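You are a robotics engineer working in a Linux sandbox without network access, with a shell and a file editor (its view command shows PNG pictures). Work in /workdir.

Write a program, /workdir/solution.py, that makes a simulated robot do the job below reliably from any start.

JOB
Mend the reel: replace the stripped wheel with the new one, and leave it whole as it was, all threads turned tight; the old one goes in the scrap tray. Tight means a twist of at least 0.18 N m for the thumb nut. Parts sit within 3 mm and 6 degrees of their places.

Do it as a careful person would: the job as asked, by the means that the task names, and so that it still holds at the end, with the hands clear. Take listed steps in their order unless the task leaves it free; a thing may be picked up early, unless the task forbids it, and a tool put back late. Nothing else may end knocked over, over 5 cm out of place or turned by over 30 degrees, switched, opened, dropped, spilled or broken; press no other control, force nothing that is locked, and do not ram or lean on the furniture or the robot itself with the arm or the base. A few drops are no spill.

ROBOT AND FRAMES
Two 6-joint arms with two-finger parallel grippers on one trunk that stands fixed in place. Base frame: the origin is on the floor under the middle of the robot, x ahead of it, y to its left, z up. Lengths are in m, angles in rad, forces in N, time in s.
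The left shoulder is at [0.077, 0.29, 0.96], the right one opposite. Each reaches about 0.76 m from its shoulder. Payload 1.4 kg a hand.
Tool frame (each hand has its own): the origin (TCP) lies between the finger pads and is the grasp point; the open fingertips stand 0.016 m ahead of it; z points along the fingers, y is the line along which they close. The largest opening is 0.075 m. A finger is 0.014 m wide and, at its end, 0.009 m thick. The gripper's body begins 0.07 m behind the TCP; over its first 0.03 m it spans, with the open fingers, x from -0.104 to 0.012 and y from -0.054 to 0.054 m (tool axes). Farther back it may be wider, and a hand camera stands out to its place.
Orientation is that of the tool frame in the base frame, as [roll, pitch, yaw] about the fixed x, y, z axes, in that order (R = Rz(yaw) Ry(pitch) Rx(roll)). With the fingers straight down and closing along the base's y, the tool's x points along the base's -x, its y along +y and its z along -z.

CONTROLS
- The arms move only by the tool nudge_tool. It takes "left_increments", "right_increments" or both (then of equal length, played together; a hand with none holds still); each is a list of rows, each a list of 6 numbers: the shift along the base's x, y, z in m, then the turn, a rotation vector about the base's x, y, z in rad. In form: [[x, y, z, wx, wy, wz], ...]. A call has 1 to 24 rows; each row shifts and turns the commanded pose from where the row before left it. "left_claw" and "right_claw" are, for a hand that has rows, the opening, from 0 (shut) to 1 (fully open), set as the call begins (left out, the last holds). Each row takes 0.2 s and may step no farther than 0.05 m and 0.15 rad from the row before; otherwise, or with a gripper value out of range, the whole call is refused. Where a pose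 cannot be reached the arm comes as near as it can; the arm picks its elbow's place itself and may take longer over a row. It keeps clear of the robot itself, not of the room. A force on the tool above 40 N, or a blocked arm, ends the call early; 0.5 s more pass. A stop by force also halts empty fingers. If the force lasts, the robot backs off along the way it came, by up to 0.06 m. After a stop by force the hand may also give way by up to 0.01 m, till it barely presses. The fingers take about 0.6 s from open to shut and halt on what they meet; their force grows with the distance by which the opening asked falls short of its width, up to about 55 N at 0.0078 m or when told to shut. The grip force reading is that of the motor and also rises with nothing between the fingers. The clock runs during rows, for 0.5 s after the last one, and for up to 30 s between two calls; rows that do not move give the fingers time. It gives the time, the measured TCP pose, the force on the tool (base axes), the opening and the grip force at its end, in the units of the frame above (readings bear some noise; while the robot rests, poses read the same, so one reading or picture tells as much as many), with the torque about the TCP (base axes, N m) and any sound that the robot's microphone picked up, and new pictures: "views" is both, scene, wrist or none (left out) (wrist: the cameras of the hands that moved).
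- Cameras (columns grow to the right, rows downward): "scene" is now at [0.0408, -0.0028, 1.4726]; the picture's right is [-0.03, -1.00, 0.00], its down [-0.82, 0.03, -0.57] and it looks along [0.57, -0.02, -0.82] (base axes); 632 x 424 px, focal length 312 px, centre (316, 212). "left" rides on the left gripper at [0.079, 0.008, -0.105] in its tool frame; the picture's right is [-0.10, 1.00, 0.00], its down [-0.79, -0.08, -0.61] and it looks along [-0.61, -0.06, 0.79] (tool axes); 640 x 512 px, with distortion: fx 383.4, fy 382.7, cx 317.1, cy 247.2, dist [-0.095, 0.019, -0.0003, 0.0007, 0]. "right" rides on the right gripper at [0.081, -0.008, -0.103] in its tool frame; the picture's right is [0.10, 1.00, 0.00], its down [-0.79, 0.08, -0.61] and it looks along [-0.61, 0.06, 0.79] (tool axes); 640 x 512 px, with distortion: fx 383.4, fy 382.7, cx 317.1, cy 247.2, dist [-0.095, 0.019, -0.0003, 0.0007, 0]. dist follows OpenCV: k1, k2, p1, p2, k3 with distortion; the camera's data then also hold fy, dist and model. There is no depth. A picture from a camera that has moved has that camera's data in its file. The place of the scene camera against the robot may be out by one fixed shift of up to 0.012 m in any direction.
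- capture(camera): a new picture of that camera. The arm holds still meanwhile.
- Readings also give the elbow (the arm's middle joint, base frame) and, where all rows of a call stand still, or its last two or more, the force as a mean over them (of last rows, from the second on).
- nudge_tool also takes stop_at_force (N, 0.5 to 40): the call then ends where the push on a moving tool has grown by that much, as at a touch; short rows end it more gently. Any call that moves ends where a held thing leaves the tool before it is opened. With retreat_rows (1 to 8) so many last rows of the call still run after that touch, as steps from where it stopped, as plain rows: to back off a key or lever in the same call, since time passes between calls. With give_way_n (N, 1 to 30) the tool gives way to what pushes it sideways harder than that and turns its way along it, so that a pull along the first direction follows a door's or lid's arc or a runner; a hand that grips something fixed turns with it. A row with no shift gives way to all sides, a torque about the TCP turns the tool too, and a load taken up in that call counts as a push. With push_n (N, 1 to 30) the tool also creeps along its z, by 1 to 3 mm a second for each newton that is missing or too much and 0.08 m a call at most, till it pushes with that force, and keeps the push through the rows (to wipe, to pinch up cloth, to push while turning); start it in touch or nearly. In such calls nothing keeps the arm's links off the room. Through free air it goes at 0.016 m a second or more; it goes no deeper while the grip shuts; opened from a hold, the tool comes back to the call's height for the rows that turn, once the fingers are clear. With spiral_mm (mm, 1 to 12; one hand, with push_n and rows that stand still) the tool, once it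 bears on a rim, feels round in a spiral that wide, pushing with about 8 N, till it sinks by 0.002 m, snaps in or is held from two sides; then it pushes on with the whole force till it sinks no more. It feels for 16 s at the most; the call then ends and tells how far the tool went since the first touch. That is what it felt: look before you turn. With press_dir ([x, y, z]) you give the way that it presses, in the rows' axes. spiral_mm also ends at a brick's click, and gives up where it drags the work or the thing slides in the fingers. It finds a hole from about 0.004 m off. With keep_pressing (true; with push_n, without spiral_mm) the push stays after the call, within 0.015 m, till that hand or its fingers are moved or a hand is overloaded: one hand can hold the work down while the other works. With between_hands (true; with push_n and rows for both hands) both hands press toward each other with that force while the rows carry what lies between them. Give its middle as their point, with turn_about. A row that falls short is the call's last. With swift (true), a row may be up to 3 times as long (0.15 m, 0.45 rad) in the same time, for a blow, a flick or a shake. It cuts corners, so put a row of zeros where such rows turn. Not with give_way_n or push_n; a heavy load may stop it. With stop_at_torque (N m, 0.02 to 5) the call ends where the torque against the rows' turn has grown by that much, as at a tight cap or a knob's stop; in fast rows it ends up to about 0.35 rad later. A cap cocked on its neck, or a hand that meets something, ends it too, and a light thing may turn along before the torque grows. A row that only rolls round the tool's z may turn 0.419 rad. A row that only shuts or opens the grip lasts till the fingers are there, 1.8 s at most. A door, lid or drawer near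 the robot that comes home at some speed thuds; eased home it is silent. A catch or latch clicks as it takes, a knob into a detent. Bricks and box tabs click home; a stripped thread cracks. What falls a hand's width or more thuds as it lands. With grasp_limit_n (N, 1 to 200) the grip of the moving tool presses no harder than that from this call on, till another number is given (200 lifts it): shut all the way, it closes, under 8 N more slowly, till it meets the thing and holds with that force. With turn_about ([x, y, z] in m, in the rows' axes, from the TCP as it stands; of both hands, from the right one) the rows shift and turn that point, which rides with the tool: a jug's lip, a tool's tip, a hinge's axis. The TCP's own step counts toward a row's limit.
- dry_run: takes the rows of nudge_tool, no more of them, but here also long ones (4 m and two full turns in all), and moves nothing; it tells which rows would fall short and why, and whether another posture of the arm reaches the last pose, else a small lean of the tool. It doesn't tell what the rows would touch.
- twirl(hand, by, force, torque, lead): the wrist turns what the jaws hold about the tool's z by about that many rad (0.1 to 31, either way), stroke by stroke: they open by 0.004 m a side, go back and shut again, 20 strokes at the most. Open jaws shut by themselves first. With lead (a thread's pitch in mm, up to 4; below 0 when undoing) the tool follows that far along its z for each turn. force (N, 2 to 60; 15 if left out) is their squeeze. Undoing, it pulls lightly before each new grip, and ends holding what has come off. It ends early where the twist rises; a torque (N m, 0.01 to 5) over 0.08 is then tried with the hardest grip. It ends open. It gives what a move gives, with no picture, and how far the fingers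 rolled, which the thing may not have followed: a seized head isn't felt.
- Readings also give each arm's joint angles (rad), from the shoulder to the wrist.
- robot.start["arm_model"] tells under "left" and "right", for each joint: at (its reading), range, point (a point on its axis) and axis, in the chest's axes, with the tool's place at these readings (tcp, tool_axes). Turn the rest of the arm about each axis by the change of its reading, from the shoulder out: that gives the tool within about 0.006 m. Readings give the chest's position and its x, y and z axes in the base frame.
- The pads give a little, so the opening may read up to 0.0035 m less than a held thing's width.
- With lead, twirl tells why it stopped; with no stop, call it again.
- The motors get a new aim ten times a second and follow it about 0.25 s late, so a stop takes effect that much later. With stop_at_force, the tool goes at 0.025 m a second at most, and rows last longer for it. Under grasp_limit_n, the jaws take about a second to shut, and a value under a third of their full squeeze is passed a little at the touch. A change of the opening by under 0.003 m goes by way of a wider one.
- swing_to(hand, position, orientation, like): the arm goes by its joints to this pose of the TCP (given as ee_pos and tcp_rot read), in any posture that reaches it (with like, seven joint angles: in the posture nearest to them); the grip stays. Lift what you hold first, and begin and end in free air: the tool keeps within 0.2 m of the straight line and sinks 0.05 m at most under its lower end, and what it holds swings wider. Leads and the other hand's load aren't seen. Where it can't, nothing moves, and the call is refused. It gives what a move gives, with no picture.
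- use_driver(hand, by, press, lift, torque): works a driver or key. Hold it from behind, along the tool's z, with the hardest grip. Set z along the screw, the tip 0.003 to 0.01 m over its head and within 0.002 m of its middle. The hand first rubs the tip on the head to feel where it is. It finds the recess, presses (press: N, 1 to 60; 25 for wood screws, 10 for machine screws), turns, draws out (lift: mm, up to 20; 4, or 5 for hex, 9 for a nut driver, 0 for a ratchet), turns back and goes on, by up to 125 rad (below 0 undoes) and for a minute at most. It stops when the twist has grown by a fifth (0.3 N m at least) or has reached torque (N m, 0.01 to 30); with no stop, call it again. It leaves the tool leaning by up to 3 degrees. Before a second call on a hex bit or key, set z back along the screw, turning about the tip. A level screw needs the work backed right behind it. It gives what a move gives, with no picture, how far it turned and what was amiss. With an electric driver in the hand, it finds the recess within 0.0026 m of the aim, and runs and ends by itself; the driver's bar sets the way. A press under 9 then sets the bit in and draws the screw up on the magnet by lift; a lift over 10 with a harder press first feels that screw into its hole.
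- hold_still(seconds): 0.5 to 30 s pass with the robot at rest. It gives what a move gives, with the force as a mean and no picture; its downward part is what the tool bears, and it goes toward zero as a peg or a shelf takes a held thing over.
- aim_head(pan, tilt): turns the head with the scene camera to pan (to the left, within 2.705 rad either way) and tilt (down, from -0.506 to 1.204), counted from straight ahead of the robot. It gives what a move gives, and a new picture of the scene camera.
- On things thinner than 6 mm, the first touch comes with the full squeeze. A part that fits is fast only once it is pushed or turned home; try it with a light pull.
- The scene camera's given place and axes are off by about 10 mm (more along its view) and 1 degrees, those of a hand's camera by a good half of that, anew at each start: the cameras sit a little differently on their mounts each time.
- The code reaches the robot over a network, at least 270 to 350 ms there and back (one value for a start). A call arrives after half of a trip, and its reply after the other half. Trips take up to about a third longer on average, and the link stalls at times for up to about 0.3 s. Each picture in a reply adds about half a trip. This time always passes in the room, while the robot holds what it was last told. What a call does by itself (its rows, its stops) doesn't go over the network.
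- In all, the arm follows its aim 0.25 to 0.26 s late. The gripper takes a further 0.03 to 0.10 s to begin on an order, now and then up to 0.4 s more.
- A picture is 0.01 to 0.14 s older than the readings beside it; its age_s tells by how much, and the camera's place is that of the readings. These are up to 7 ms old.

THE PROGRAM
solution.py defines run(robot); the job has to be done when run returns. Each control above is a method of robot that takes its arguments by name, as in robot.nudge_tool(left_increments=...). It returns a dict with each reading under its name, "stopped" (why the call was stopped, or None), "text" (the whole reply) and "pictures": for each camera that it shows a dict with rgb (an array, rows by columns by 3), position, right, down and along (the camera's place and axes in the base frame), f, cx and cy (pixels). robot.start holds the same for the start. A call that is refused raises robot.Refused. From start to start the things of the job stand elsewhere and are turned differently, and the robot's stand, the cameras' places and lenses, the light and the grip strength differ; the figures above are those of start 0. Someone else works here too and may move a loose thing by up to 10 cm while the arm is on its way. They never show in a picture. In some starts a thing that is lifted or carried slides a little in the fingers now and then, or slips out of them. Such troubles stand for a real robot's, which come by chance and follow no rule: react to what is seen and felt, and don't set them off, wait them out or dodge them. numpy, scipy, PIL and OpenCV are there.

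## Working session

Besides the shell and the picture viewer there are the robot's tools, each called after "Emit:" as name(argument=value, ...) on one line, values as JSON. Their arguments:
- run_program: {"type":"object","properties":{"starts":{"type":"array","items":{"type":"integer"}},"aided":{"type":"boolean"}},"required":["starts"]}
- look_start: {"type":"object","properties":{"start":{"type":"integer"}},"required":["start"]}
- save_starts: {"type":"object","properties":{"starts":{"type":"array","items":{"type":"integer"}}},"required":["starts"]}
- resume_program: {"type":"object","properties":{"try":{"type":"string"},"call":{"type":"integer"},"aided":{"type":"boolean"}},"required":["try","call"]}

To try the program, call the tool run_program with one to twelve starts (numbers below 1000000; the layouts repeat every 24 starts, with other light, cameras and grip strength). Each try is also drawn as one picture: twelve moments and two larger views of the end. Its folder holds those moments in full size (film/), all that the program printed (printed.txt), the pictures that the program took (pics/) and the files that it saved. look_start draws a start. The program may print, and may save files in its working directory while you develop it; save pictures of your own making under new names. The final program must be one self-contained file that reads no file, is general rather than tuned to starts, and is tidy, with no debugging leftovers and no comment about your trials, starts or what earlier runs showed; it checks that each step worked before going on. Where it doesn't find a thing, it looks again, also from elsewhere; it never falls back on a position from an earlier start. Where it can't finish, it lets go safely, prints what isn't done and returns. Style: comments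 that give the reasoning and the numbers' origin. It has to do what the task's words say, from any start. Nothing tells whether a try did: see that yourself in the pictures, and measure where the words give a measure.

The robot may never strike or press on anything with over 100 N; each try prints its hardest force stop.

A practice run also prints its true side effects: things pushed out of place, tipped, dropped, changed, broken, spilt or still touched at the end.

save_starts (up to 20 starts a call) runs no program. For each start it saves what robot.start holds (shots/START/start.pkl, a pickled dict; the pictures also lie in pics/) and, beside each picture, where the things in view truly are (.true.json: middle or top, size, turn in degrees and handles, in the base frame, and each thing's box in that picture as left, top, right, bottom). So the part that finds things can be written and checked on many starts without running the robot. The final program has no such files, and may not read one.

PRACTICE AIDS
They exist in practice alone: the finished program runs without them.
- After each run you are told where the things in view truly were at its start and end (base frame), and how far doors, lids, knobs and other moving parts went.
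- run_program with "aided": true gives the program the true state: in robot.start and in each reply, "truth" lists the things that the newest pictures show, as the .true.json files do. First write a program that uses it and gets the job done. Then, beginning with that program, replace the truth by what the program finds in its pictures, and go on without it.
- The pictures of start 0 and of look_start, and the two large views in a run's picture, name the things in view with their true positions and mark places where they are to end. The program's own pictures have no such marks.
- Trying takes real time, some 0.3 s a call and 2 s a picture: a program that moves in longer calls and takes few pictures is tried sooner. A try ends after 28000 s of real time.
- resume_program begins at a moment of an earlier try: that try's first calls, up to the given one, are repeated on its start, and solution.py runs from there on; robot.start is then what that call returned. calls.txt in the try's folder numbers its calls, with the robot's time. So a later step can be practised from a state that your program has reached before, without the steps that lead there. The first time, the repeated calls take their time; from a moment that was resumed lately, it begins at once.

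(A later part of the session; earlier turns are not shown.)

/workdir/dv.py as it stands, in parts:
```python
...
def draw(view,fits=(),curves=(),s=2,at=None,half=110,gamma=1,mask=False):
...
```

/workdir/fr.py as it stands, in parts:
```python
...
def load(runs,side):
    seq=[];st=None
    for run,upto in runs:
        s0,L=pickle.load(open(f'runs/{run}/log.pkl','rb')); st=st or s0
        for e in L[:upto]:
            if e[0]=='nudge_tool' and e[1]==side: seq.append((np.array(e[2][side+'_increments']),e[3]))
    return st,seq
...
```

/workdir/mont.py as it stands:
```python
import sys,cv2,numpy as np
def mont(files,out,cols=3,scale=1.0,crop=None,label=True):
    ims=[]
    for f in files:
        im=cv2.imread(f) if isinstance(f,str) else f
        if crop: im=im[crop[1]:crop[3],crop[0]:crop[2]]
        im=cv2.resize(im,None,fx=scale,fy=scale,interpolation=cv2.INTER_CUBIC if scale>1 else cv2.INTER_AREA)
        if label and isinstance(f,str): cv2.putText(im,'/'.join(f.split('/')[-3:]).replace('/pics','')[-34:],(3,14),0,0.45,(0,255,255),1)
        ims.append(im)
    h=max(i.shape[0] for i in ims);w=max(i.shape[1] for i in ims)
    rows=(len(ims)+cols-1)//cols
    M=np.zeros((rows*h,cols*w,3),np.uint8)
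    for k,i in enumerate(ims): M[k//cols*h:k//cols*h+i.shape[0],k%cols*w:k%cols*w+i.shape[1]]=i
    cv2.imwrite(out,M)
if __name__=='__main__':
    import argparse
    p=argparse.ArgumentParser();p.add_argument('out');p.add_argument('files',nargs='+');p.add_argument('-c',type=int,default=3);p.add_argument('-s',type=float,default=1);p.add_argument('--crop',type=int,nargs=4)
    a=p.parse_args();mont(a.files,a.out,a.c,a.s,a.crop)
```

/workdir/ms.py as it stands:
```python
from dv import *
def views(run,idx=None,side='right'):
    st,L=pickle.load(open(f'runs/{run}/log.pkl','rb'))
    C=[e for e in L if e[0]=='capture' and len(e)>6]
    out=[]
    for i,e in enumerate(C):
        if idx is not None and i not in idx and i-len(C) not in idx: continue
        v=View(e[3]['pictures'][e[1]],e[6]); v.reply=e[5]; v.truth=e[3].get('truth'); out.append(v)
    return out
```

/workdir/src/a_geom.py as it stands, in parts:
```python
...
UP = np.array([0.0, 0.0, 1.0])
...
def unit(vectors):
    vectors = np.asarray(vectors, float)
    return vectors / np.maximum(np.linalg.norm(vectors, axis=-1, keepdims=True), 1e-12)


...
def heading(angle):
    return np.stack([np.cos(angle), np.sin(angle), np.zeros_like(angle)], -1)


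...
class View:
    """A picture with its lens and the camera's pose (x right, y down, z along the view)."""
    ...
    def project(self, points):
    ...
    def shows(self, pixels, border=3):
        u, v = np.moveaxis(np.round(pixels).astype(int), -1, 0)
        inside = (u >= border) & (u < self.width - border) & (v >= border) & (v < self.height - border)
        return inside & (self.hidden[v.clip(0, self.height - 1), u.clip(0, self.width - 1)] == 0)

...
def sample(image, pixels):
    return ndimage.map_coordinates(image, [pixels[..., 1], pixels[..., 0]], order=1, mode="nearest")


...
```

View /workdir/v/a.png

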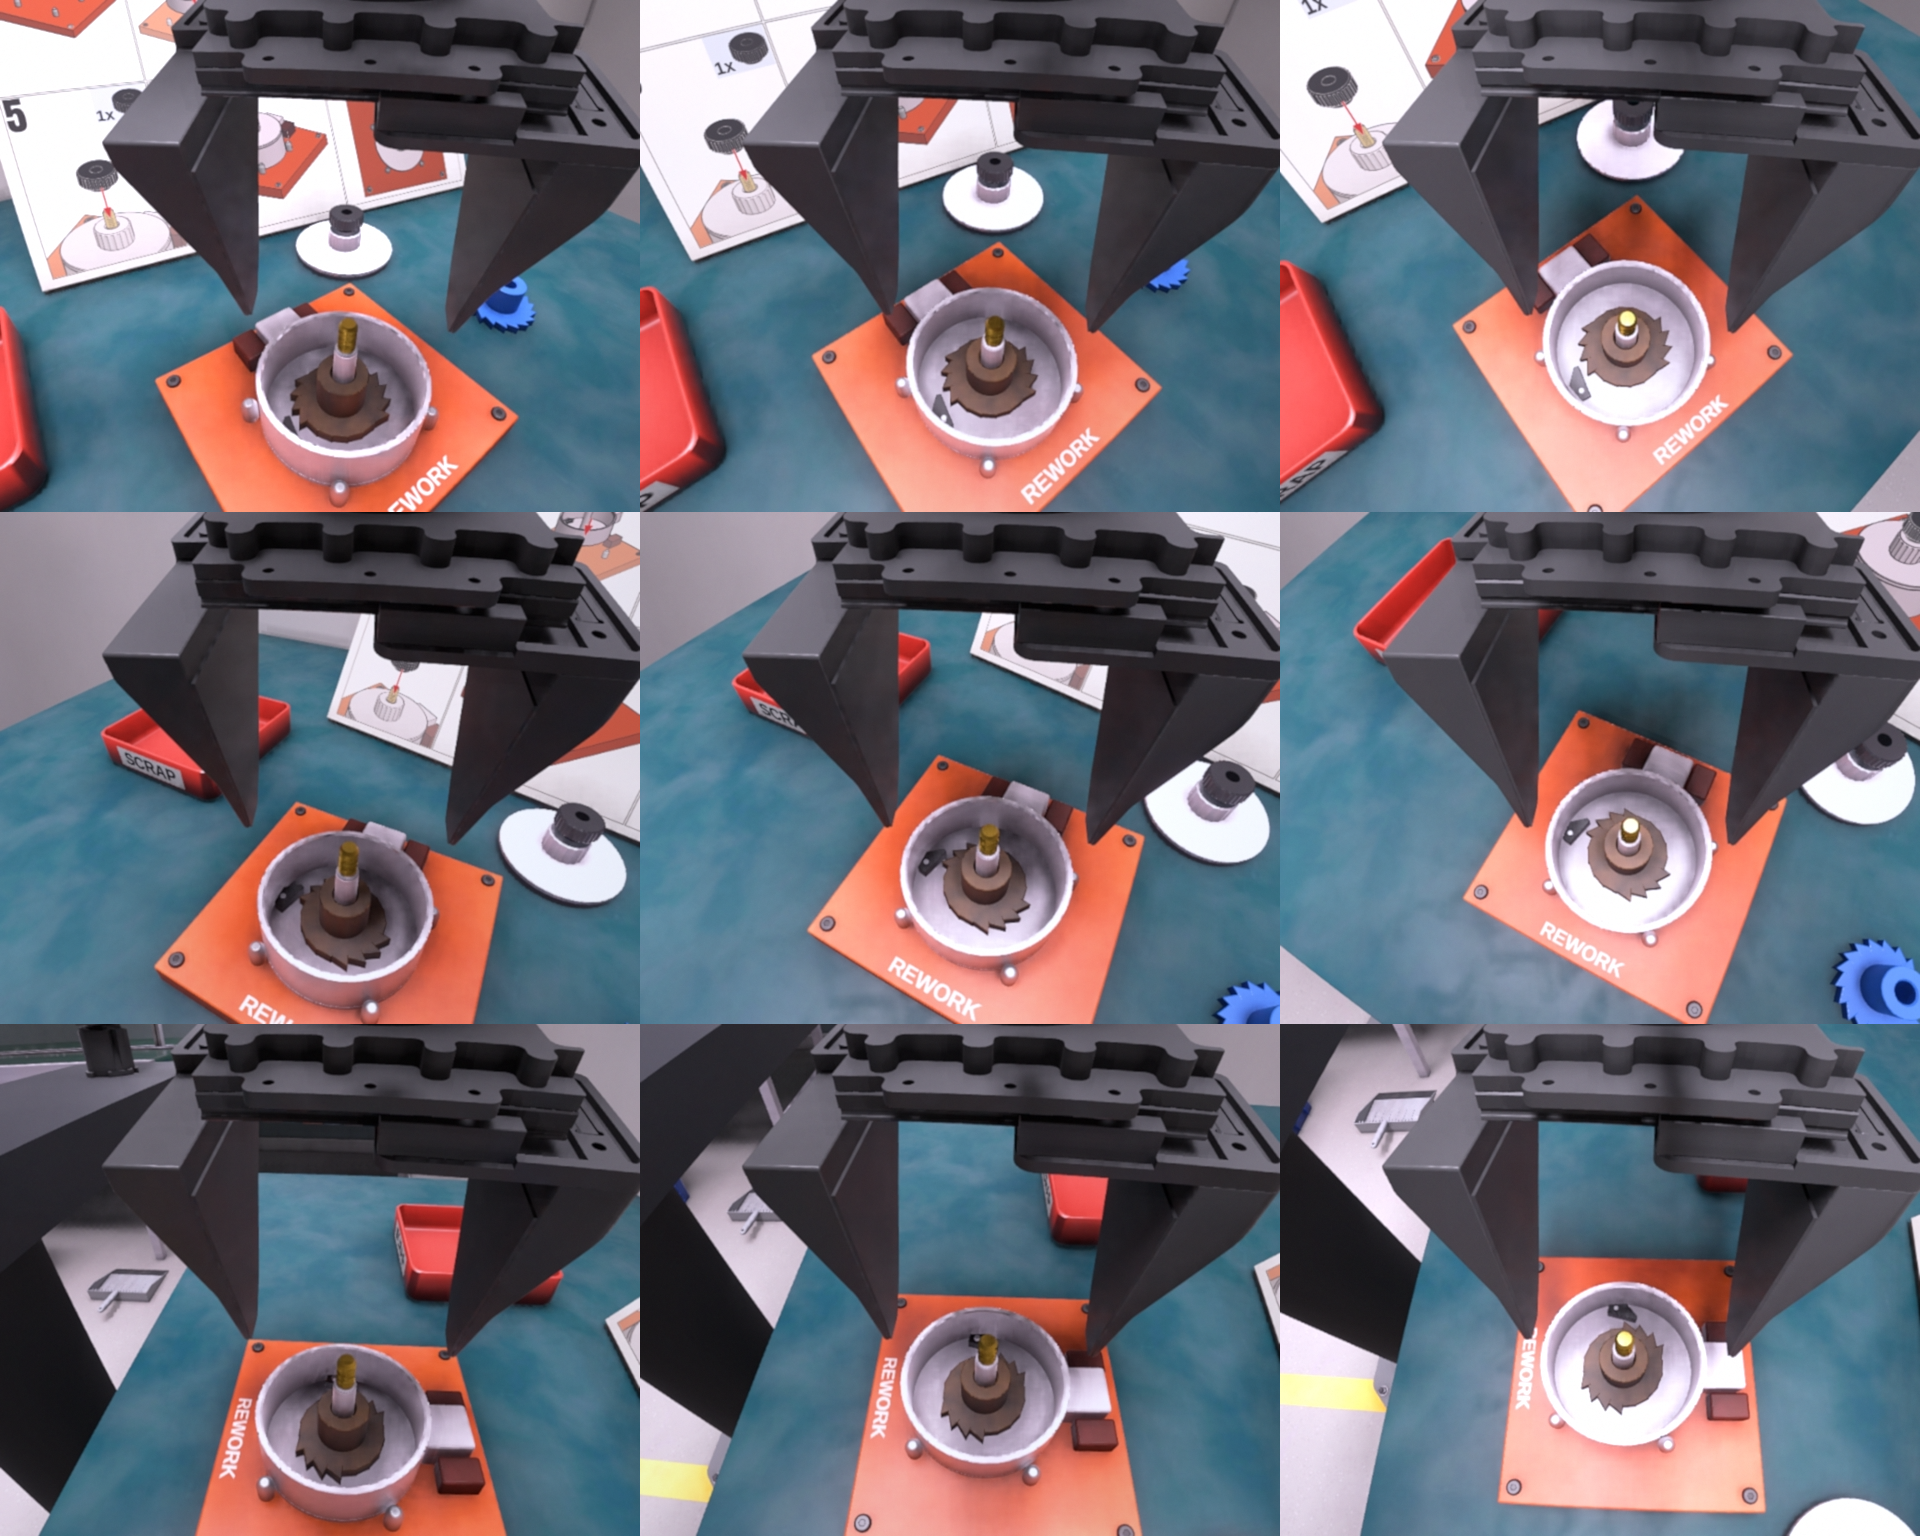

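```bash
cd /workdir; cat > t4.py <<'E'
from ms import *
V=views('012_start5',list(range(-9,0)))
c=np.array([0.39,-0.17,0.79])
ims=[draw(V[i],s=5,at=c-0.01*UP,half=95) for i in (0,2,4,6)]
mont(ims,'v/a.png',2,1.0)
c=np.array([0.508,-0.274,0.76])
ims=[draw(V[i],s=6,at=c,half=75) for i in (1,3,4)]+[draw(V[5],s=6,at=np.array([0.386,-0.32,0.752]),half=75)]
mont(ims,'v/b.png',2,1.0)
E
python t4.py
```

```text
(no output)
```

View /workdir/v/a.png

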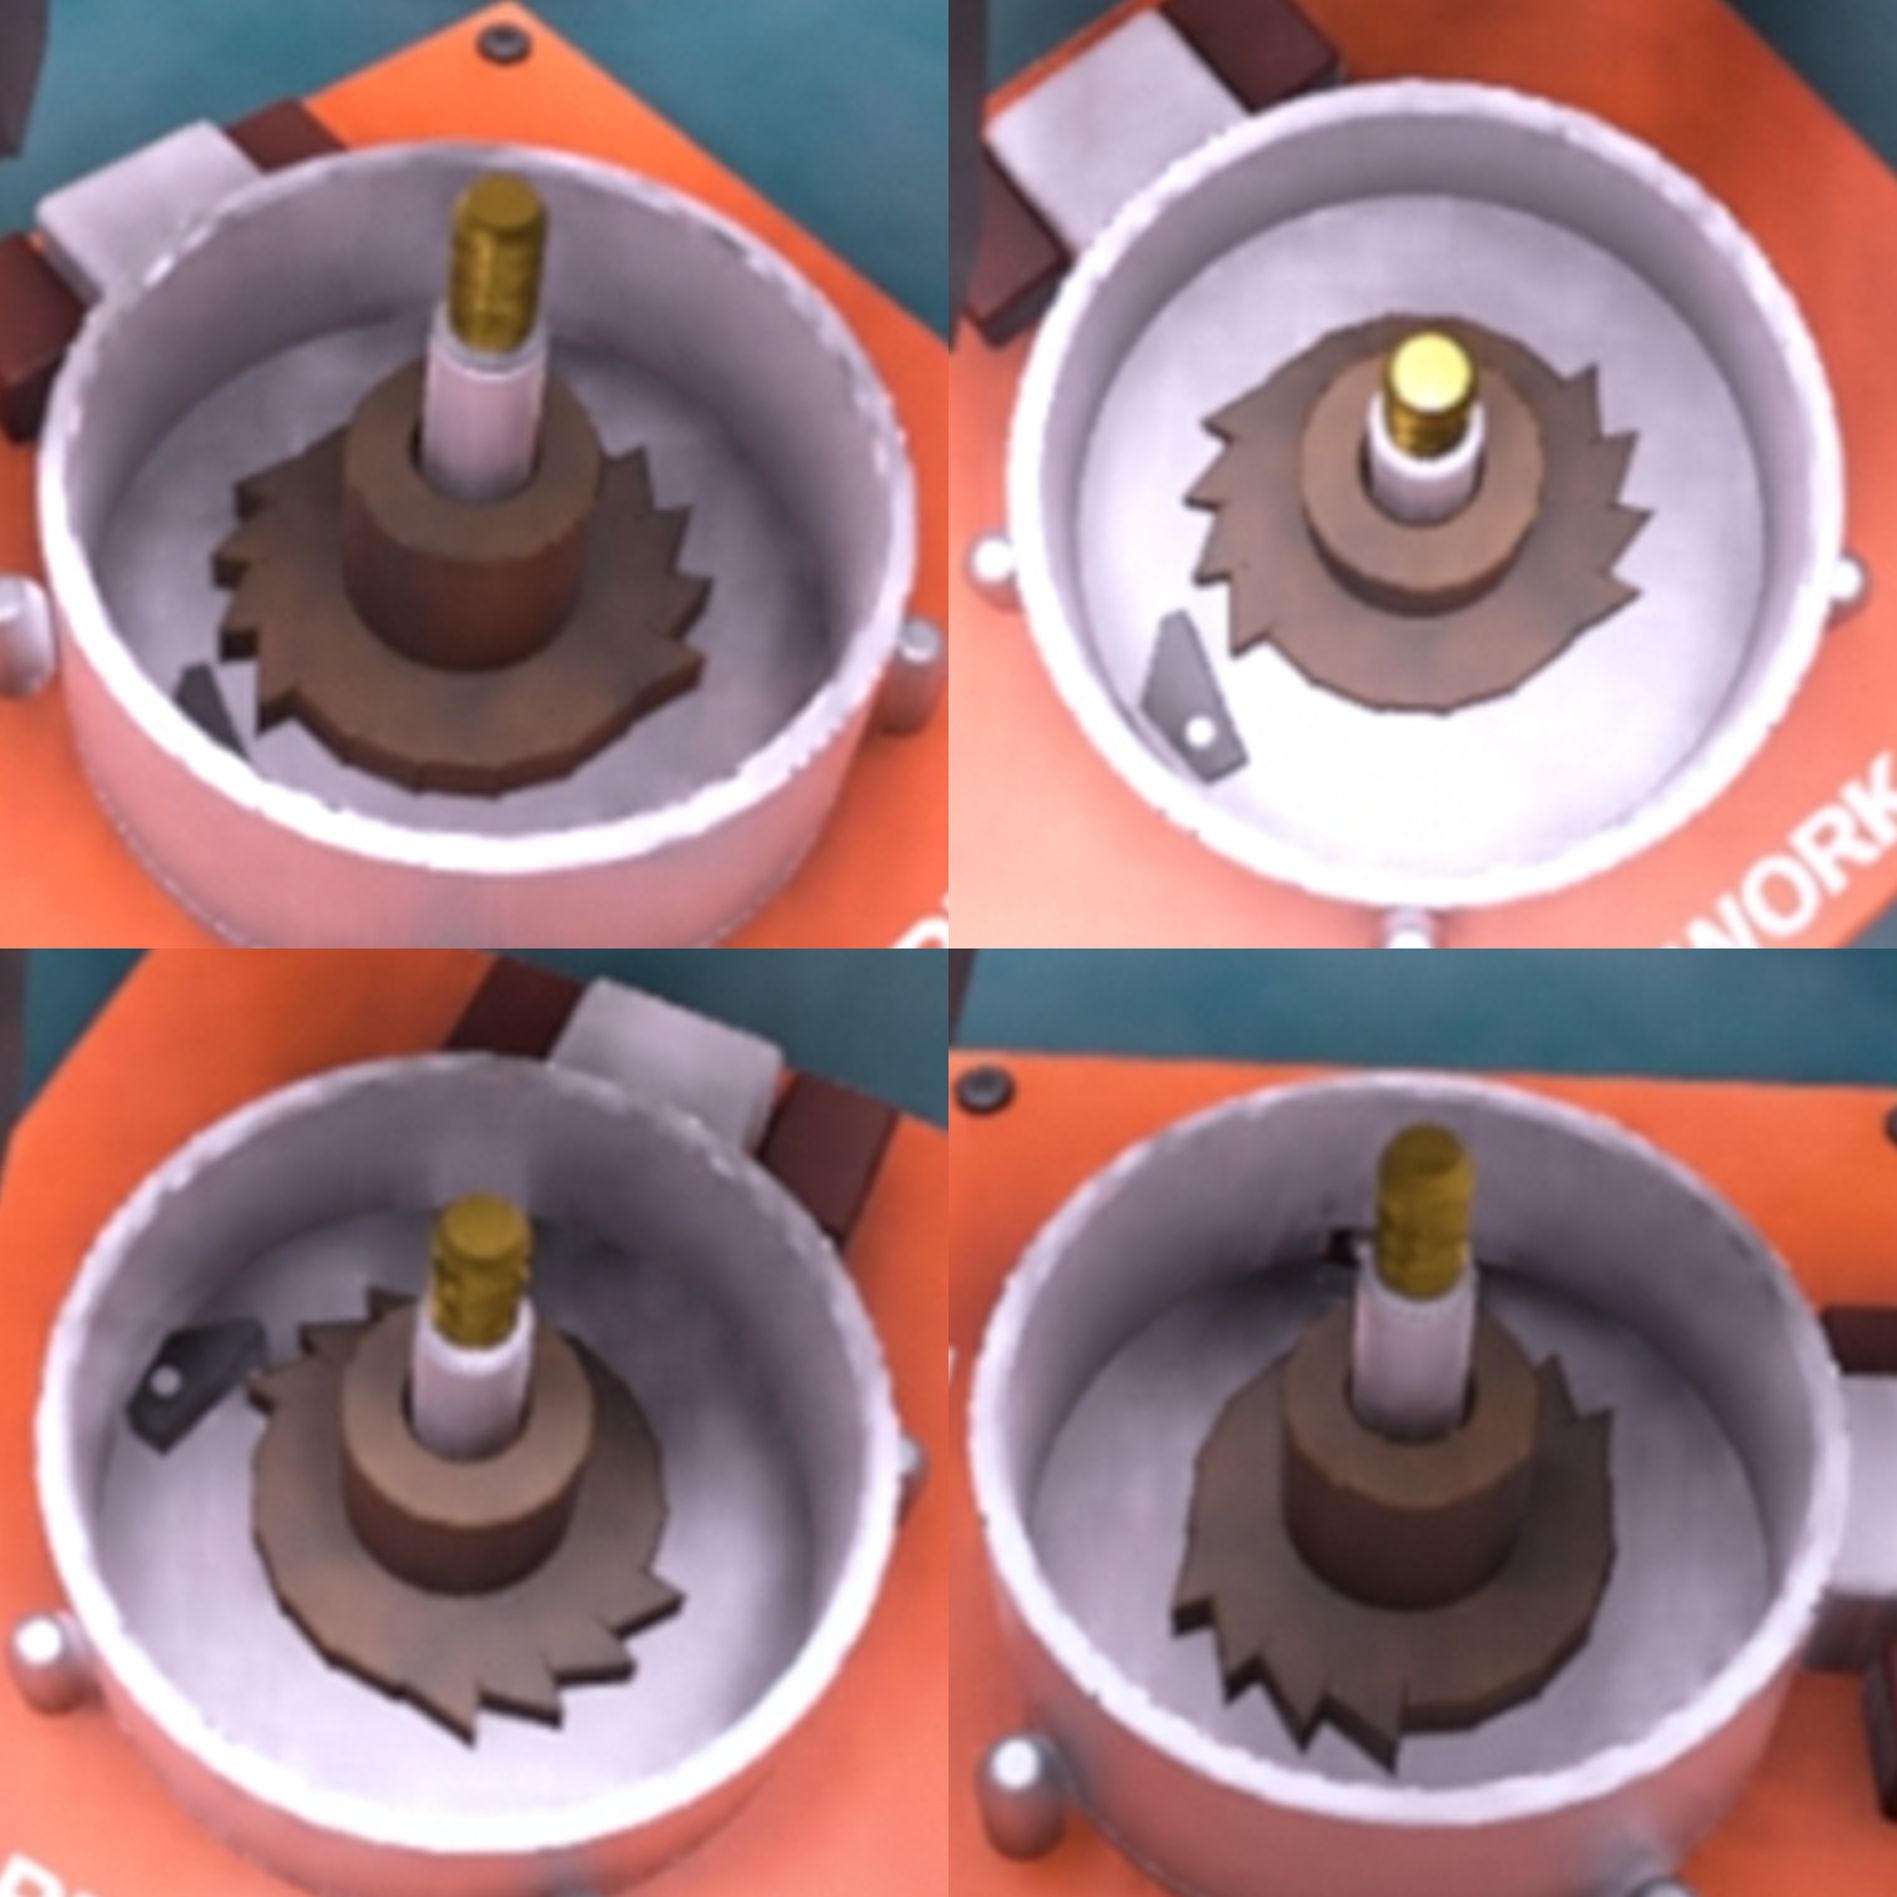

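View /workdir/v/b.png

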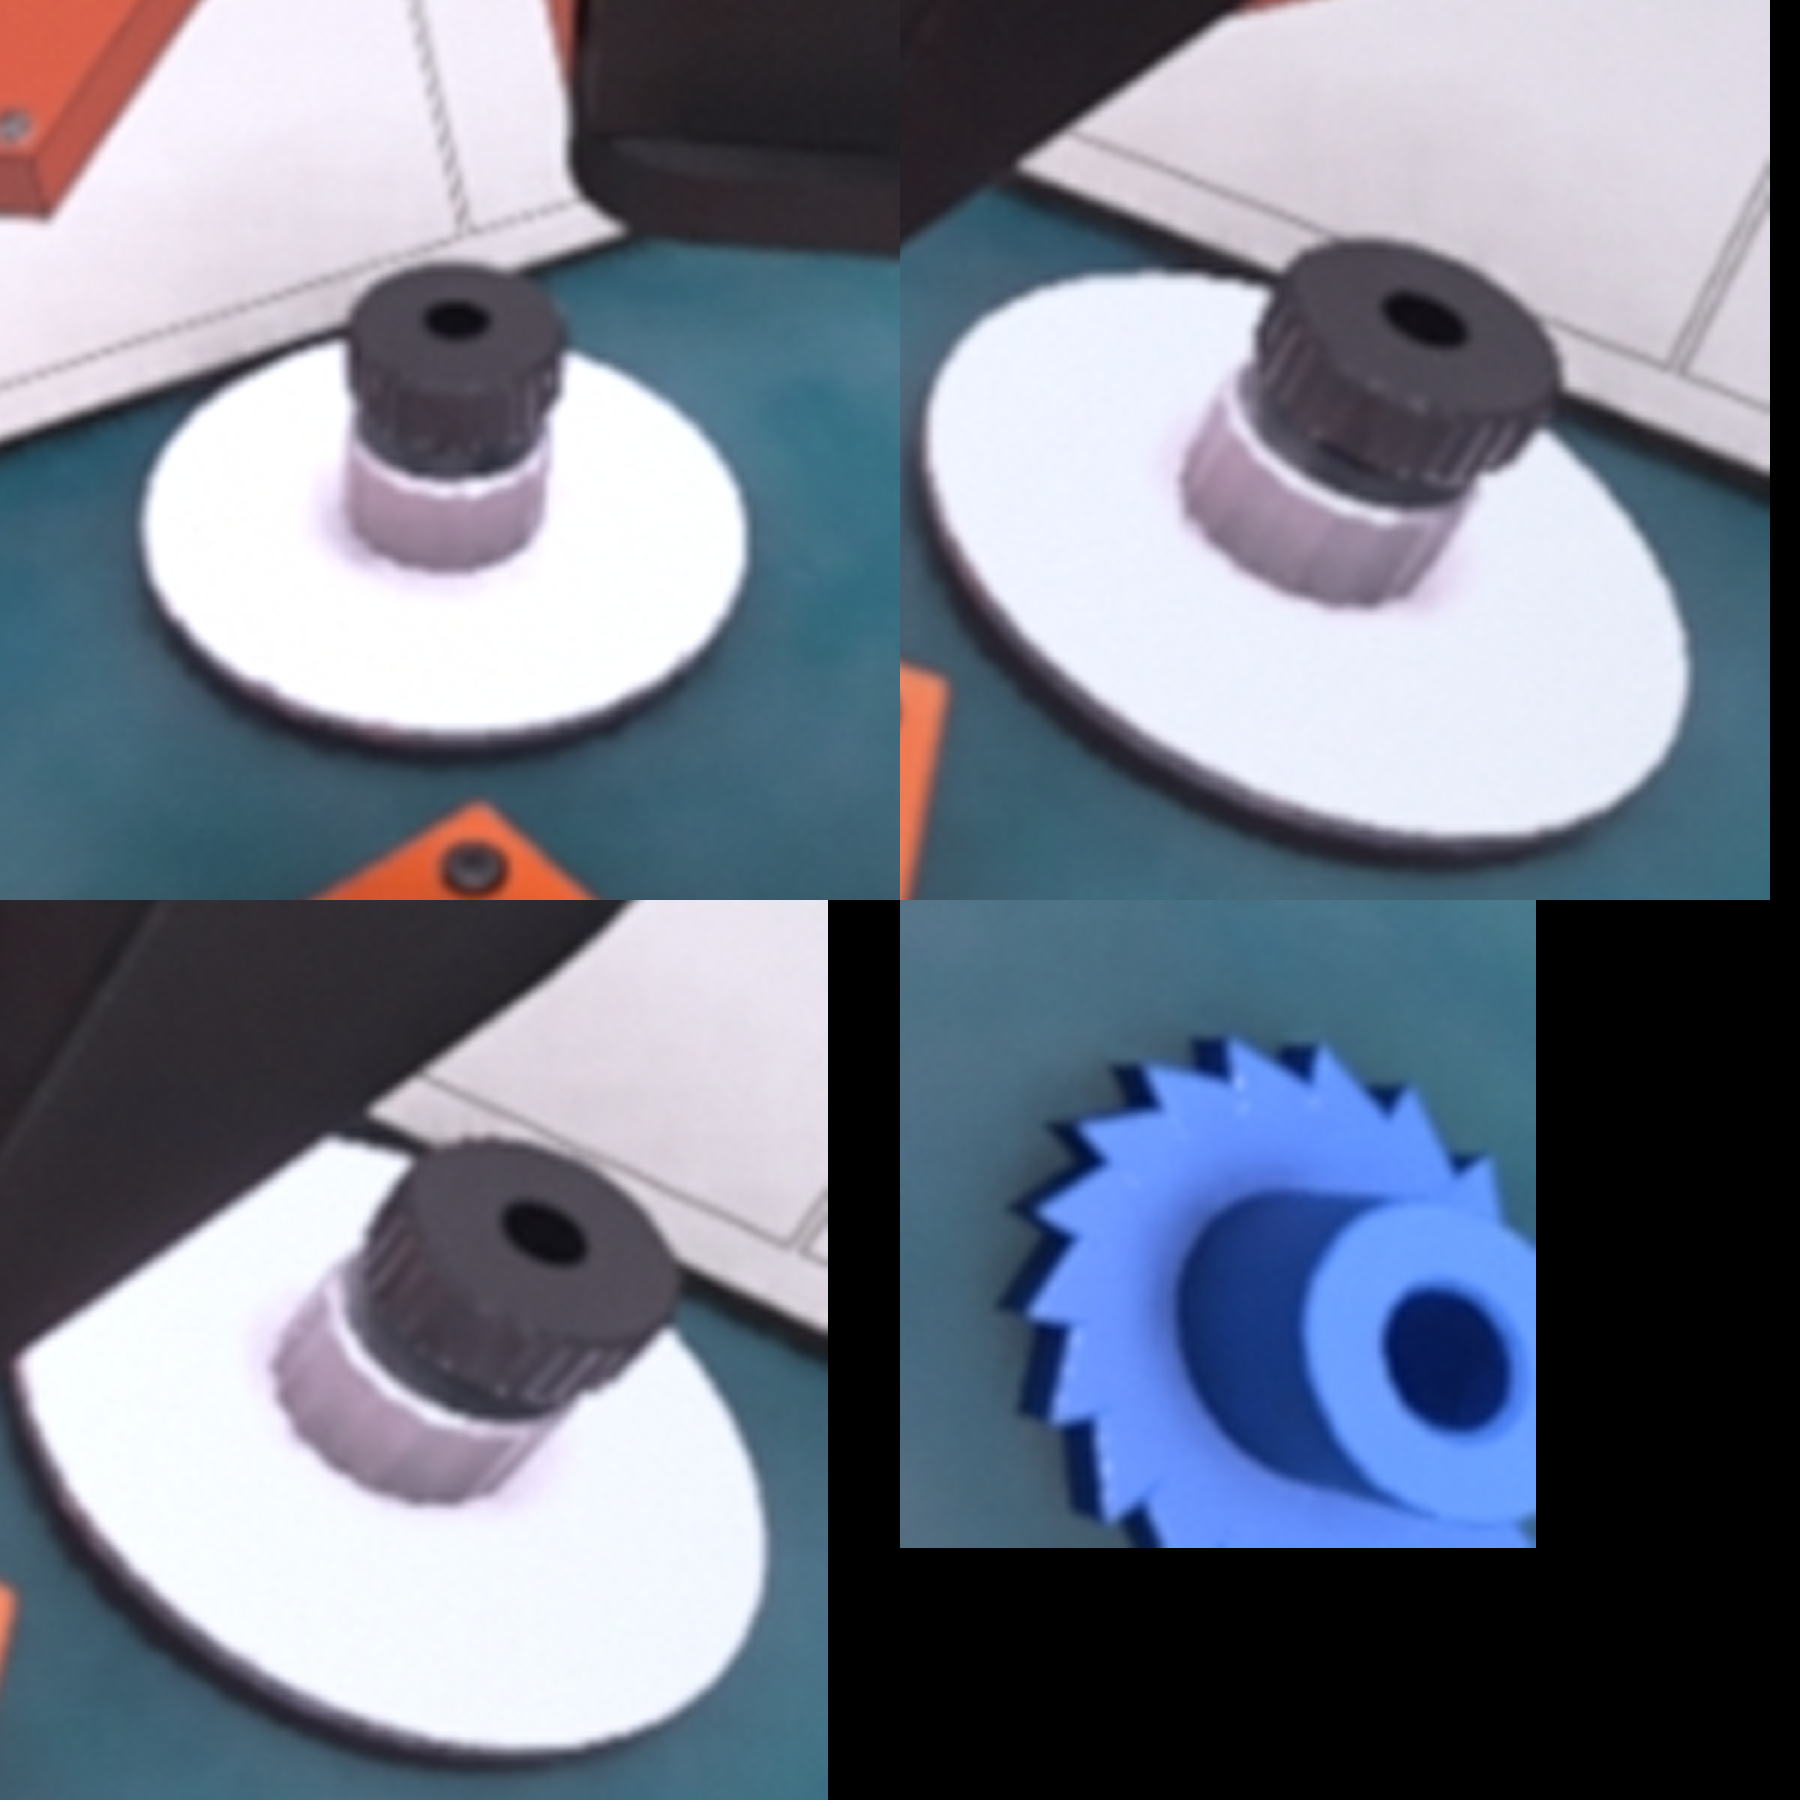

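```bash
cd /workdir; cat > cal.py <<'E'
from ms import *
from scipy.optimize import least_squares
V=views('012_start5',list(range(-9,0)))
for v in V:
    h='right'; v.img=np.sqrt(v.rgb)*16
def hidden(P,eye,solids,c):
    P=P-[*c,0]; E=eye-[*c,0]; D=E-P; out=np.zeros(len(P),bool)
    for ri,ro,z0,z1 in solids:
        t0=np.maximum((z0-P[:,2])/D[:,2],0.004); t1=(z1-P[:,2])/D[:,2]
        tm=np.clip(-(P[:,:2]*D[:,:2]).sum(1)/(D[:,:2]**2).sum(1),t0,np.maximum(t0,t1))
        rad=lambda t:np.linalg.norm(P[:,:2]+t[:,None]*D[:,:2],axis=1)
        out|=(t1>t0)&(rad(tm)<ro+0.0003)&(np.maximum(rad(t0),rad(t1))>ri-0.0003)
    return out
def circle(name,VV,c,r,z,solids,fixz=False,fixc=False,reach=(4,3,2,2),arc=None,n=60):
    x=np.array([c[0],c[1],r,z]); x0=x.copy()
    for R in reach:
        obs=[]
        for v in VV:
            rad=heading(np.linspace(0,2*np.pi,n,endpoint=False)); P=rad*x[2]+[x[0],x[1],x[3]]
            ok=~hidden(P,v.eye,solids,x[:2])
            if arc is not None: ok&=arc(rad@unit((v.eye-P.mean(0))*[1,1,0]))
            u=v.project(P); t=v.project(P+1e-4*np.cross(UP,rad))-u; nrm=unit(t[:,::-1]*[-1,1]); ok&=v.shows(u)
            off=np.arange(-R-1,R+1.01,0.1); pr=np.stack([sample(v.img[...,k],u[:,None]+off[:,None]*nrm[:,None]) for k in range(3)],-1)
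            st=np.linalg.norm(ndimage.gaussian_filter1d(pr[:,:-10]-pr[:,10:],4,axis=1),axis=-1); b=st.argmax(1); ok&=(st.max(1)>6)&(b>0)&(b<st.shape[1]-1)
            obs.append((v,rad[ok],(u+off[b+5][:,None]*nrm)[ok],nrm[ok]))
        def res(y):
            return np.concatenate([((v.project(rad*y[2]+[y[0],y[1],y[3]])-f)*nn).sum(1) for v,rad,f,nn in obs]+[(y-x0)*[1e6*fixc,1e6*fixc,0,1e6*fixz]])
        s=least_squares(res,x,loss='cauchy',f_scale=0.4,x_scale=1e-3); x=s.x
    e=res(x); print(f'{name:14s} c {x[0]*1000:.2f} {x[1]*1000:.2f} r {x[2]*1000:.2f} z {x[3]*1000-740:.2f}  n {len(e)} med {np.median(abs(e)):.2f} in {np.mean(abs(e)<0.8):.2f}')
    return x
m=1e-3;Z=0.74
if __name__=='__main__':
    c=(0.3895,-0.17)
    case=[(37*m,40*m,Z+14*m,Z+43*m)];post=[(0,5*m,Z,Z+60*m),(0,4*m,Z,Z+76*m)];hub=[(0,11*m,Z+20*m,Z+43*m)]
    x=circle('rim out',V,c,40*m,Z+43*m,post)
    circle('rim in',V,c,37*m,Z+43*m,post)
    circle('floor',V,c,37*m,Z+18*m,post+case+hub)
    circle('case foot',V,c,40*m,Z+14*m,[],arc=lambda d:d>0.3)
    circle('stud top',V,x[:2],3.3*m,Z+76*m,[],reach=(2,2,1.5),n=24,arc=lambda d:d<0)
    circle('stud foot',V,x[:2],4*m,Z+60*m,[],reach=(4,2,1.5),n=24,arc=lambda d:d>0.3,fixc=True)
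    h=circle('hub top',V,c,11*m,Z+43*m,post,n=40)
    circle('hub foot',V,h[:2],11*m,Z+24*m,case,arc=lambda d:d>0.2,fixc=True,n=40)
    circle('hub bore',V,h[:2],5.6*m,Z+43*m,post,n=40,reach=(2,1.5,1.5),fixc=True)
    c=(0.508,-0.274); W=V[:6]
    boss=[(0,13*m,Z,Z+23*m),(0,14*m,Z+27*m,Z+38*m)]
    l=circle('lid top',W,c,40*m,Z+7.5*m,boss,reach=(8,5,3,2,2))
    circle('boss foot',W,l[:2],13*m,l[3],[],arc=lambda d:d>0.2,fixc=True,n=40)
    circle('boss top',W,l[:2],13*m,Z+23*m,[],arc=lambda d:d>0.2,fixc=True,n=40,reach=(2,2))
    b=circle('nut bore',W,l[:2],4.4*m,Z+38*m,[],n=24,reach=(6,4,2,2))
    circle('nut top',W,b[:2],13.5*m,b[3],[],n=40,reach=(3,2,2))
    W=V[:1]+V[3:6]
    b=circle('new bore',W[1:],(0.386,-0.32),5.6*m,Z+25*m,[],n=24,reach=(6,4,2,2),fixz=True)
    b=circle('new hub',W[1:],b[:2],11*m,Z+25*m,[],n=40,reach=(4,2,2),fixz=True)
    circle('new foot',W[1:],b[:2],11*m,Z+7*m,[],n=40,reach=(4,2,2),fixc=True,arc=lambda d:d>0.2)
E
python cal.py
```

```text
rim out        c 389.24 -169.93 r 40.08 z 44.33  n 530 med 0.20 in 0.98
rim in         c 389.25 -169.94 r 36.90 z 43.82  n 468 med 0.29 in 0.79
floor          c 389.05 -170.13 r 38.30 z 16.89  n 4 med 0.00 in 1.00
case foot      c 389.10 -170.09 r 40.00 z 16.41  n 180 med 0.39 in 0.73
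stud top       c 389.20 -169.85 r 3.31 z 75.82  n 103 med 0.33 in 0.81
stud foot      c 389.24 -169.93 r 3.61 z 61.97  n 90 med 0.20 in 0.96
hub top        c 389.39 -169.88 r 11.76 z 43.25  n 295 med 0.30 in 0.84
hub foot       c 389.39 -169.88 r 11.83 z 25.13  n 153 med 0.10 in 0.96
hub bore       c 389.39 -169.88 r 5.96 z 43.24  n 173 med 0.29 in 0.84
lid top        c 507.74 -273.85 r 40.35 z 7.84  n 271 med 0.20 in 0.96
boss foot      c 507.74 -273.85 r 12.96 z 9.32  n 103 med 0.11 in 0.97
boss top       c 507.74 -273.85 r 12.13 z 23.91  n 104 med 0.23 in 0.95
nut bore       c 508.89 -275.13 r 3.87 z 38.14  n 143 med 0.20 in 0.97
nut top        c 508.44 -275.04 r 13.60 z 37.38  n 182 med 0.22 in 0.76
new bore       c 386.15 -319.94 r 5.16 z 25.00  n 28 med 0.10 in 1.00
new hub        c 386.20 -319.74 r 11.69 z 25.00  n 33 med 0.18 in 0.85
new foot       c 386.20 -319.74 r 11.87 z 7.68  n 26 med 0.10 in 0.96
```

```bash
cd /workdir; cat > t5.py <<'E'
from dv import *
for d in sorted(glob.glob('runs/014_start*')):
    st,L=pickle.load(open(d+'/log.pkl','rb')); r=L[2][3]; v=View(r['pictures']['scene']); T={t['name']:t for t in r['truth'] if 'centre' in t}
    def col(p,n=1):
        u=v.project(np.array(p)).round().astype(int); return np.median(v.rgb[u[1]-n:u[1]+n+1,u[0]-n:u[0]+n+1].reshape(-1,3),0).astype(int)
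    c=np.array(T['reel lid']['centre'])
    R,G,B=np.moveaxis(v.rgb,-1,0); teal=(G>1.25*R)&(B>1.25*R)&(B<1.5*G)
    bench=np.median(v.rgb[teal],0).astype(int)
    print(d[-7:],'bench',bench,teal.sum(),np.percentile((G/R)[teal],[2,50,98]),np.percentile((B/G)[teal],[2,50,98]),'tray',col(T['scrap tray']['centre'],4),'wheel',col(T['new wheel']['centre'],2), 'plate',col([c[0],c[1]+0.055,0.754]), 'white',np.percentile(v.rgb.reshape(-1,3),97,axis=0))
print(st['arm_model']['right']['range'])
print(r['text'])
ims=[]
for n in (0,7,11,20):
    st,L=pickle.load(open(f'runs/014_start{n}/log.pkl','rb')); v=View(L[2][3]['pictures']['scene']); ims.append(draw(v,s=2)[100:650,150:1100])
mont(ims,'v/a.png',2)
E
python t5.py
```

```text
/workdir/t5.py:9: RuntimeWarning: divide by zero encountered in divide
  print(d[-7:],'bench',bench,teal.sum(),np.percentile((G/R)[teal],[2,50,98]),np.percentile((B/G)[teal],[2,50,98]),'tray',col(T['scrap tray']['centre'],4),'wheel',col(T['new wheel']['centre'],2), 'plate',col([c[0],c[1]+0.055,0.754]), 'white',np.percentile(v.rgb.reshape(-1,3),97,axis=0))
/workdir/t5.py:9: RuntimeWarning: invalid value encountered in divide
  print(d[-7:],'bench',bench,teal.sum(),np.percentile((G/R)[teal],[2,50,98]),np.percentile((B/G)[teal],[2,50,98]),'tray',col(T['scrap tray']['centre'],4),'wheel',col(T['new wheel']['centre'],2), 'plate',col([c[0],c[1]+0.055,0.754]), 'white',np.percentile(v.rgb.reshape(-1,3),97,axis=0))
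Traceback (most recent call last):
  File "/workdir/t5.py", line 9, in <module>
    print(d[-7:],'bench',bench,teal.sum(),np.percentile((G/R)[teal],[2,50,98]),np.percentile((B/G)[teal],[2,50,98]),'tray',col(T['scrap tray']['centre'],4),'wheel',col(T['new wheel']['centre'],2), 'plate',col([c[0],c[1]+0.055,0.754]), 'white',np.percentile(v.rgb.reshape(-1,3),97,axis=0))
                                                                                                                               ~^^^^^^^^^^^^^^
KeyError: 'scrap tray'
```

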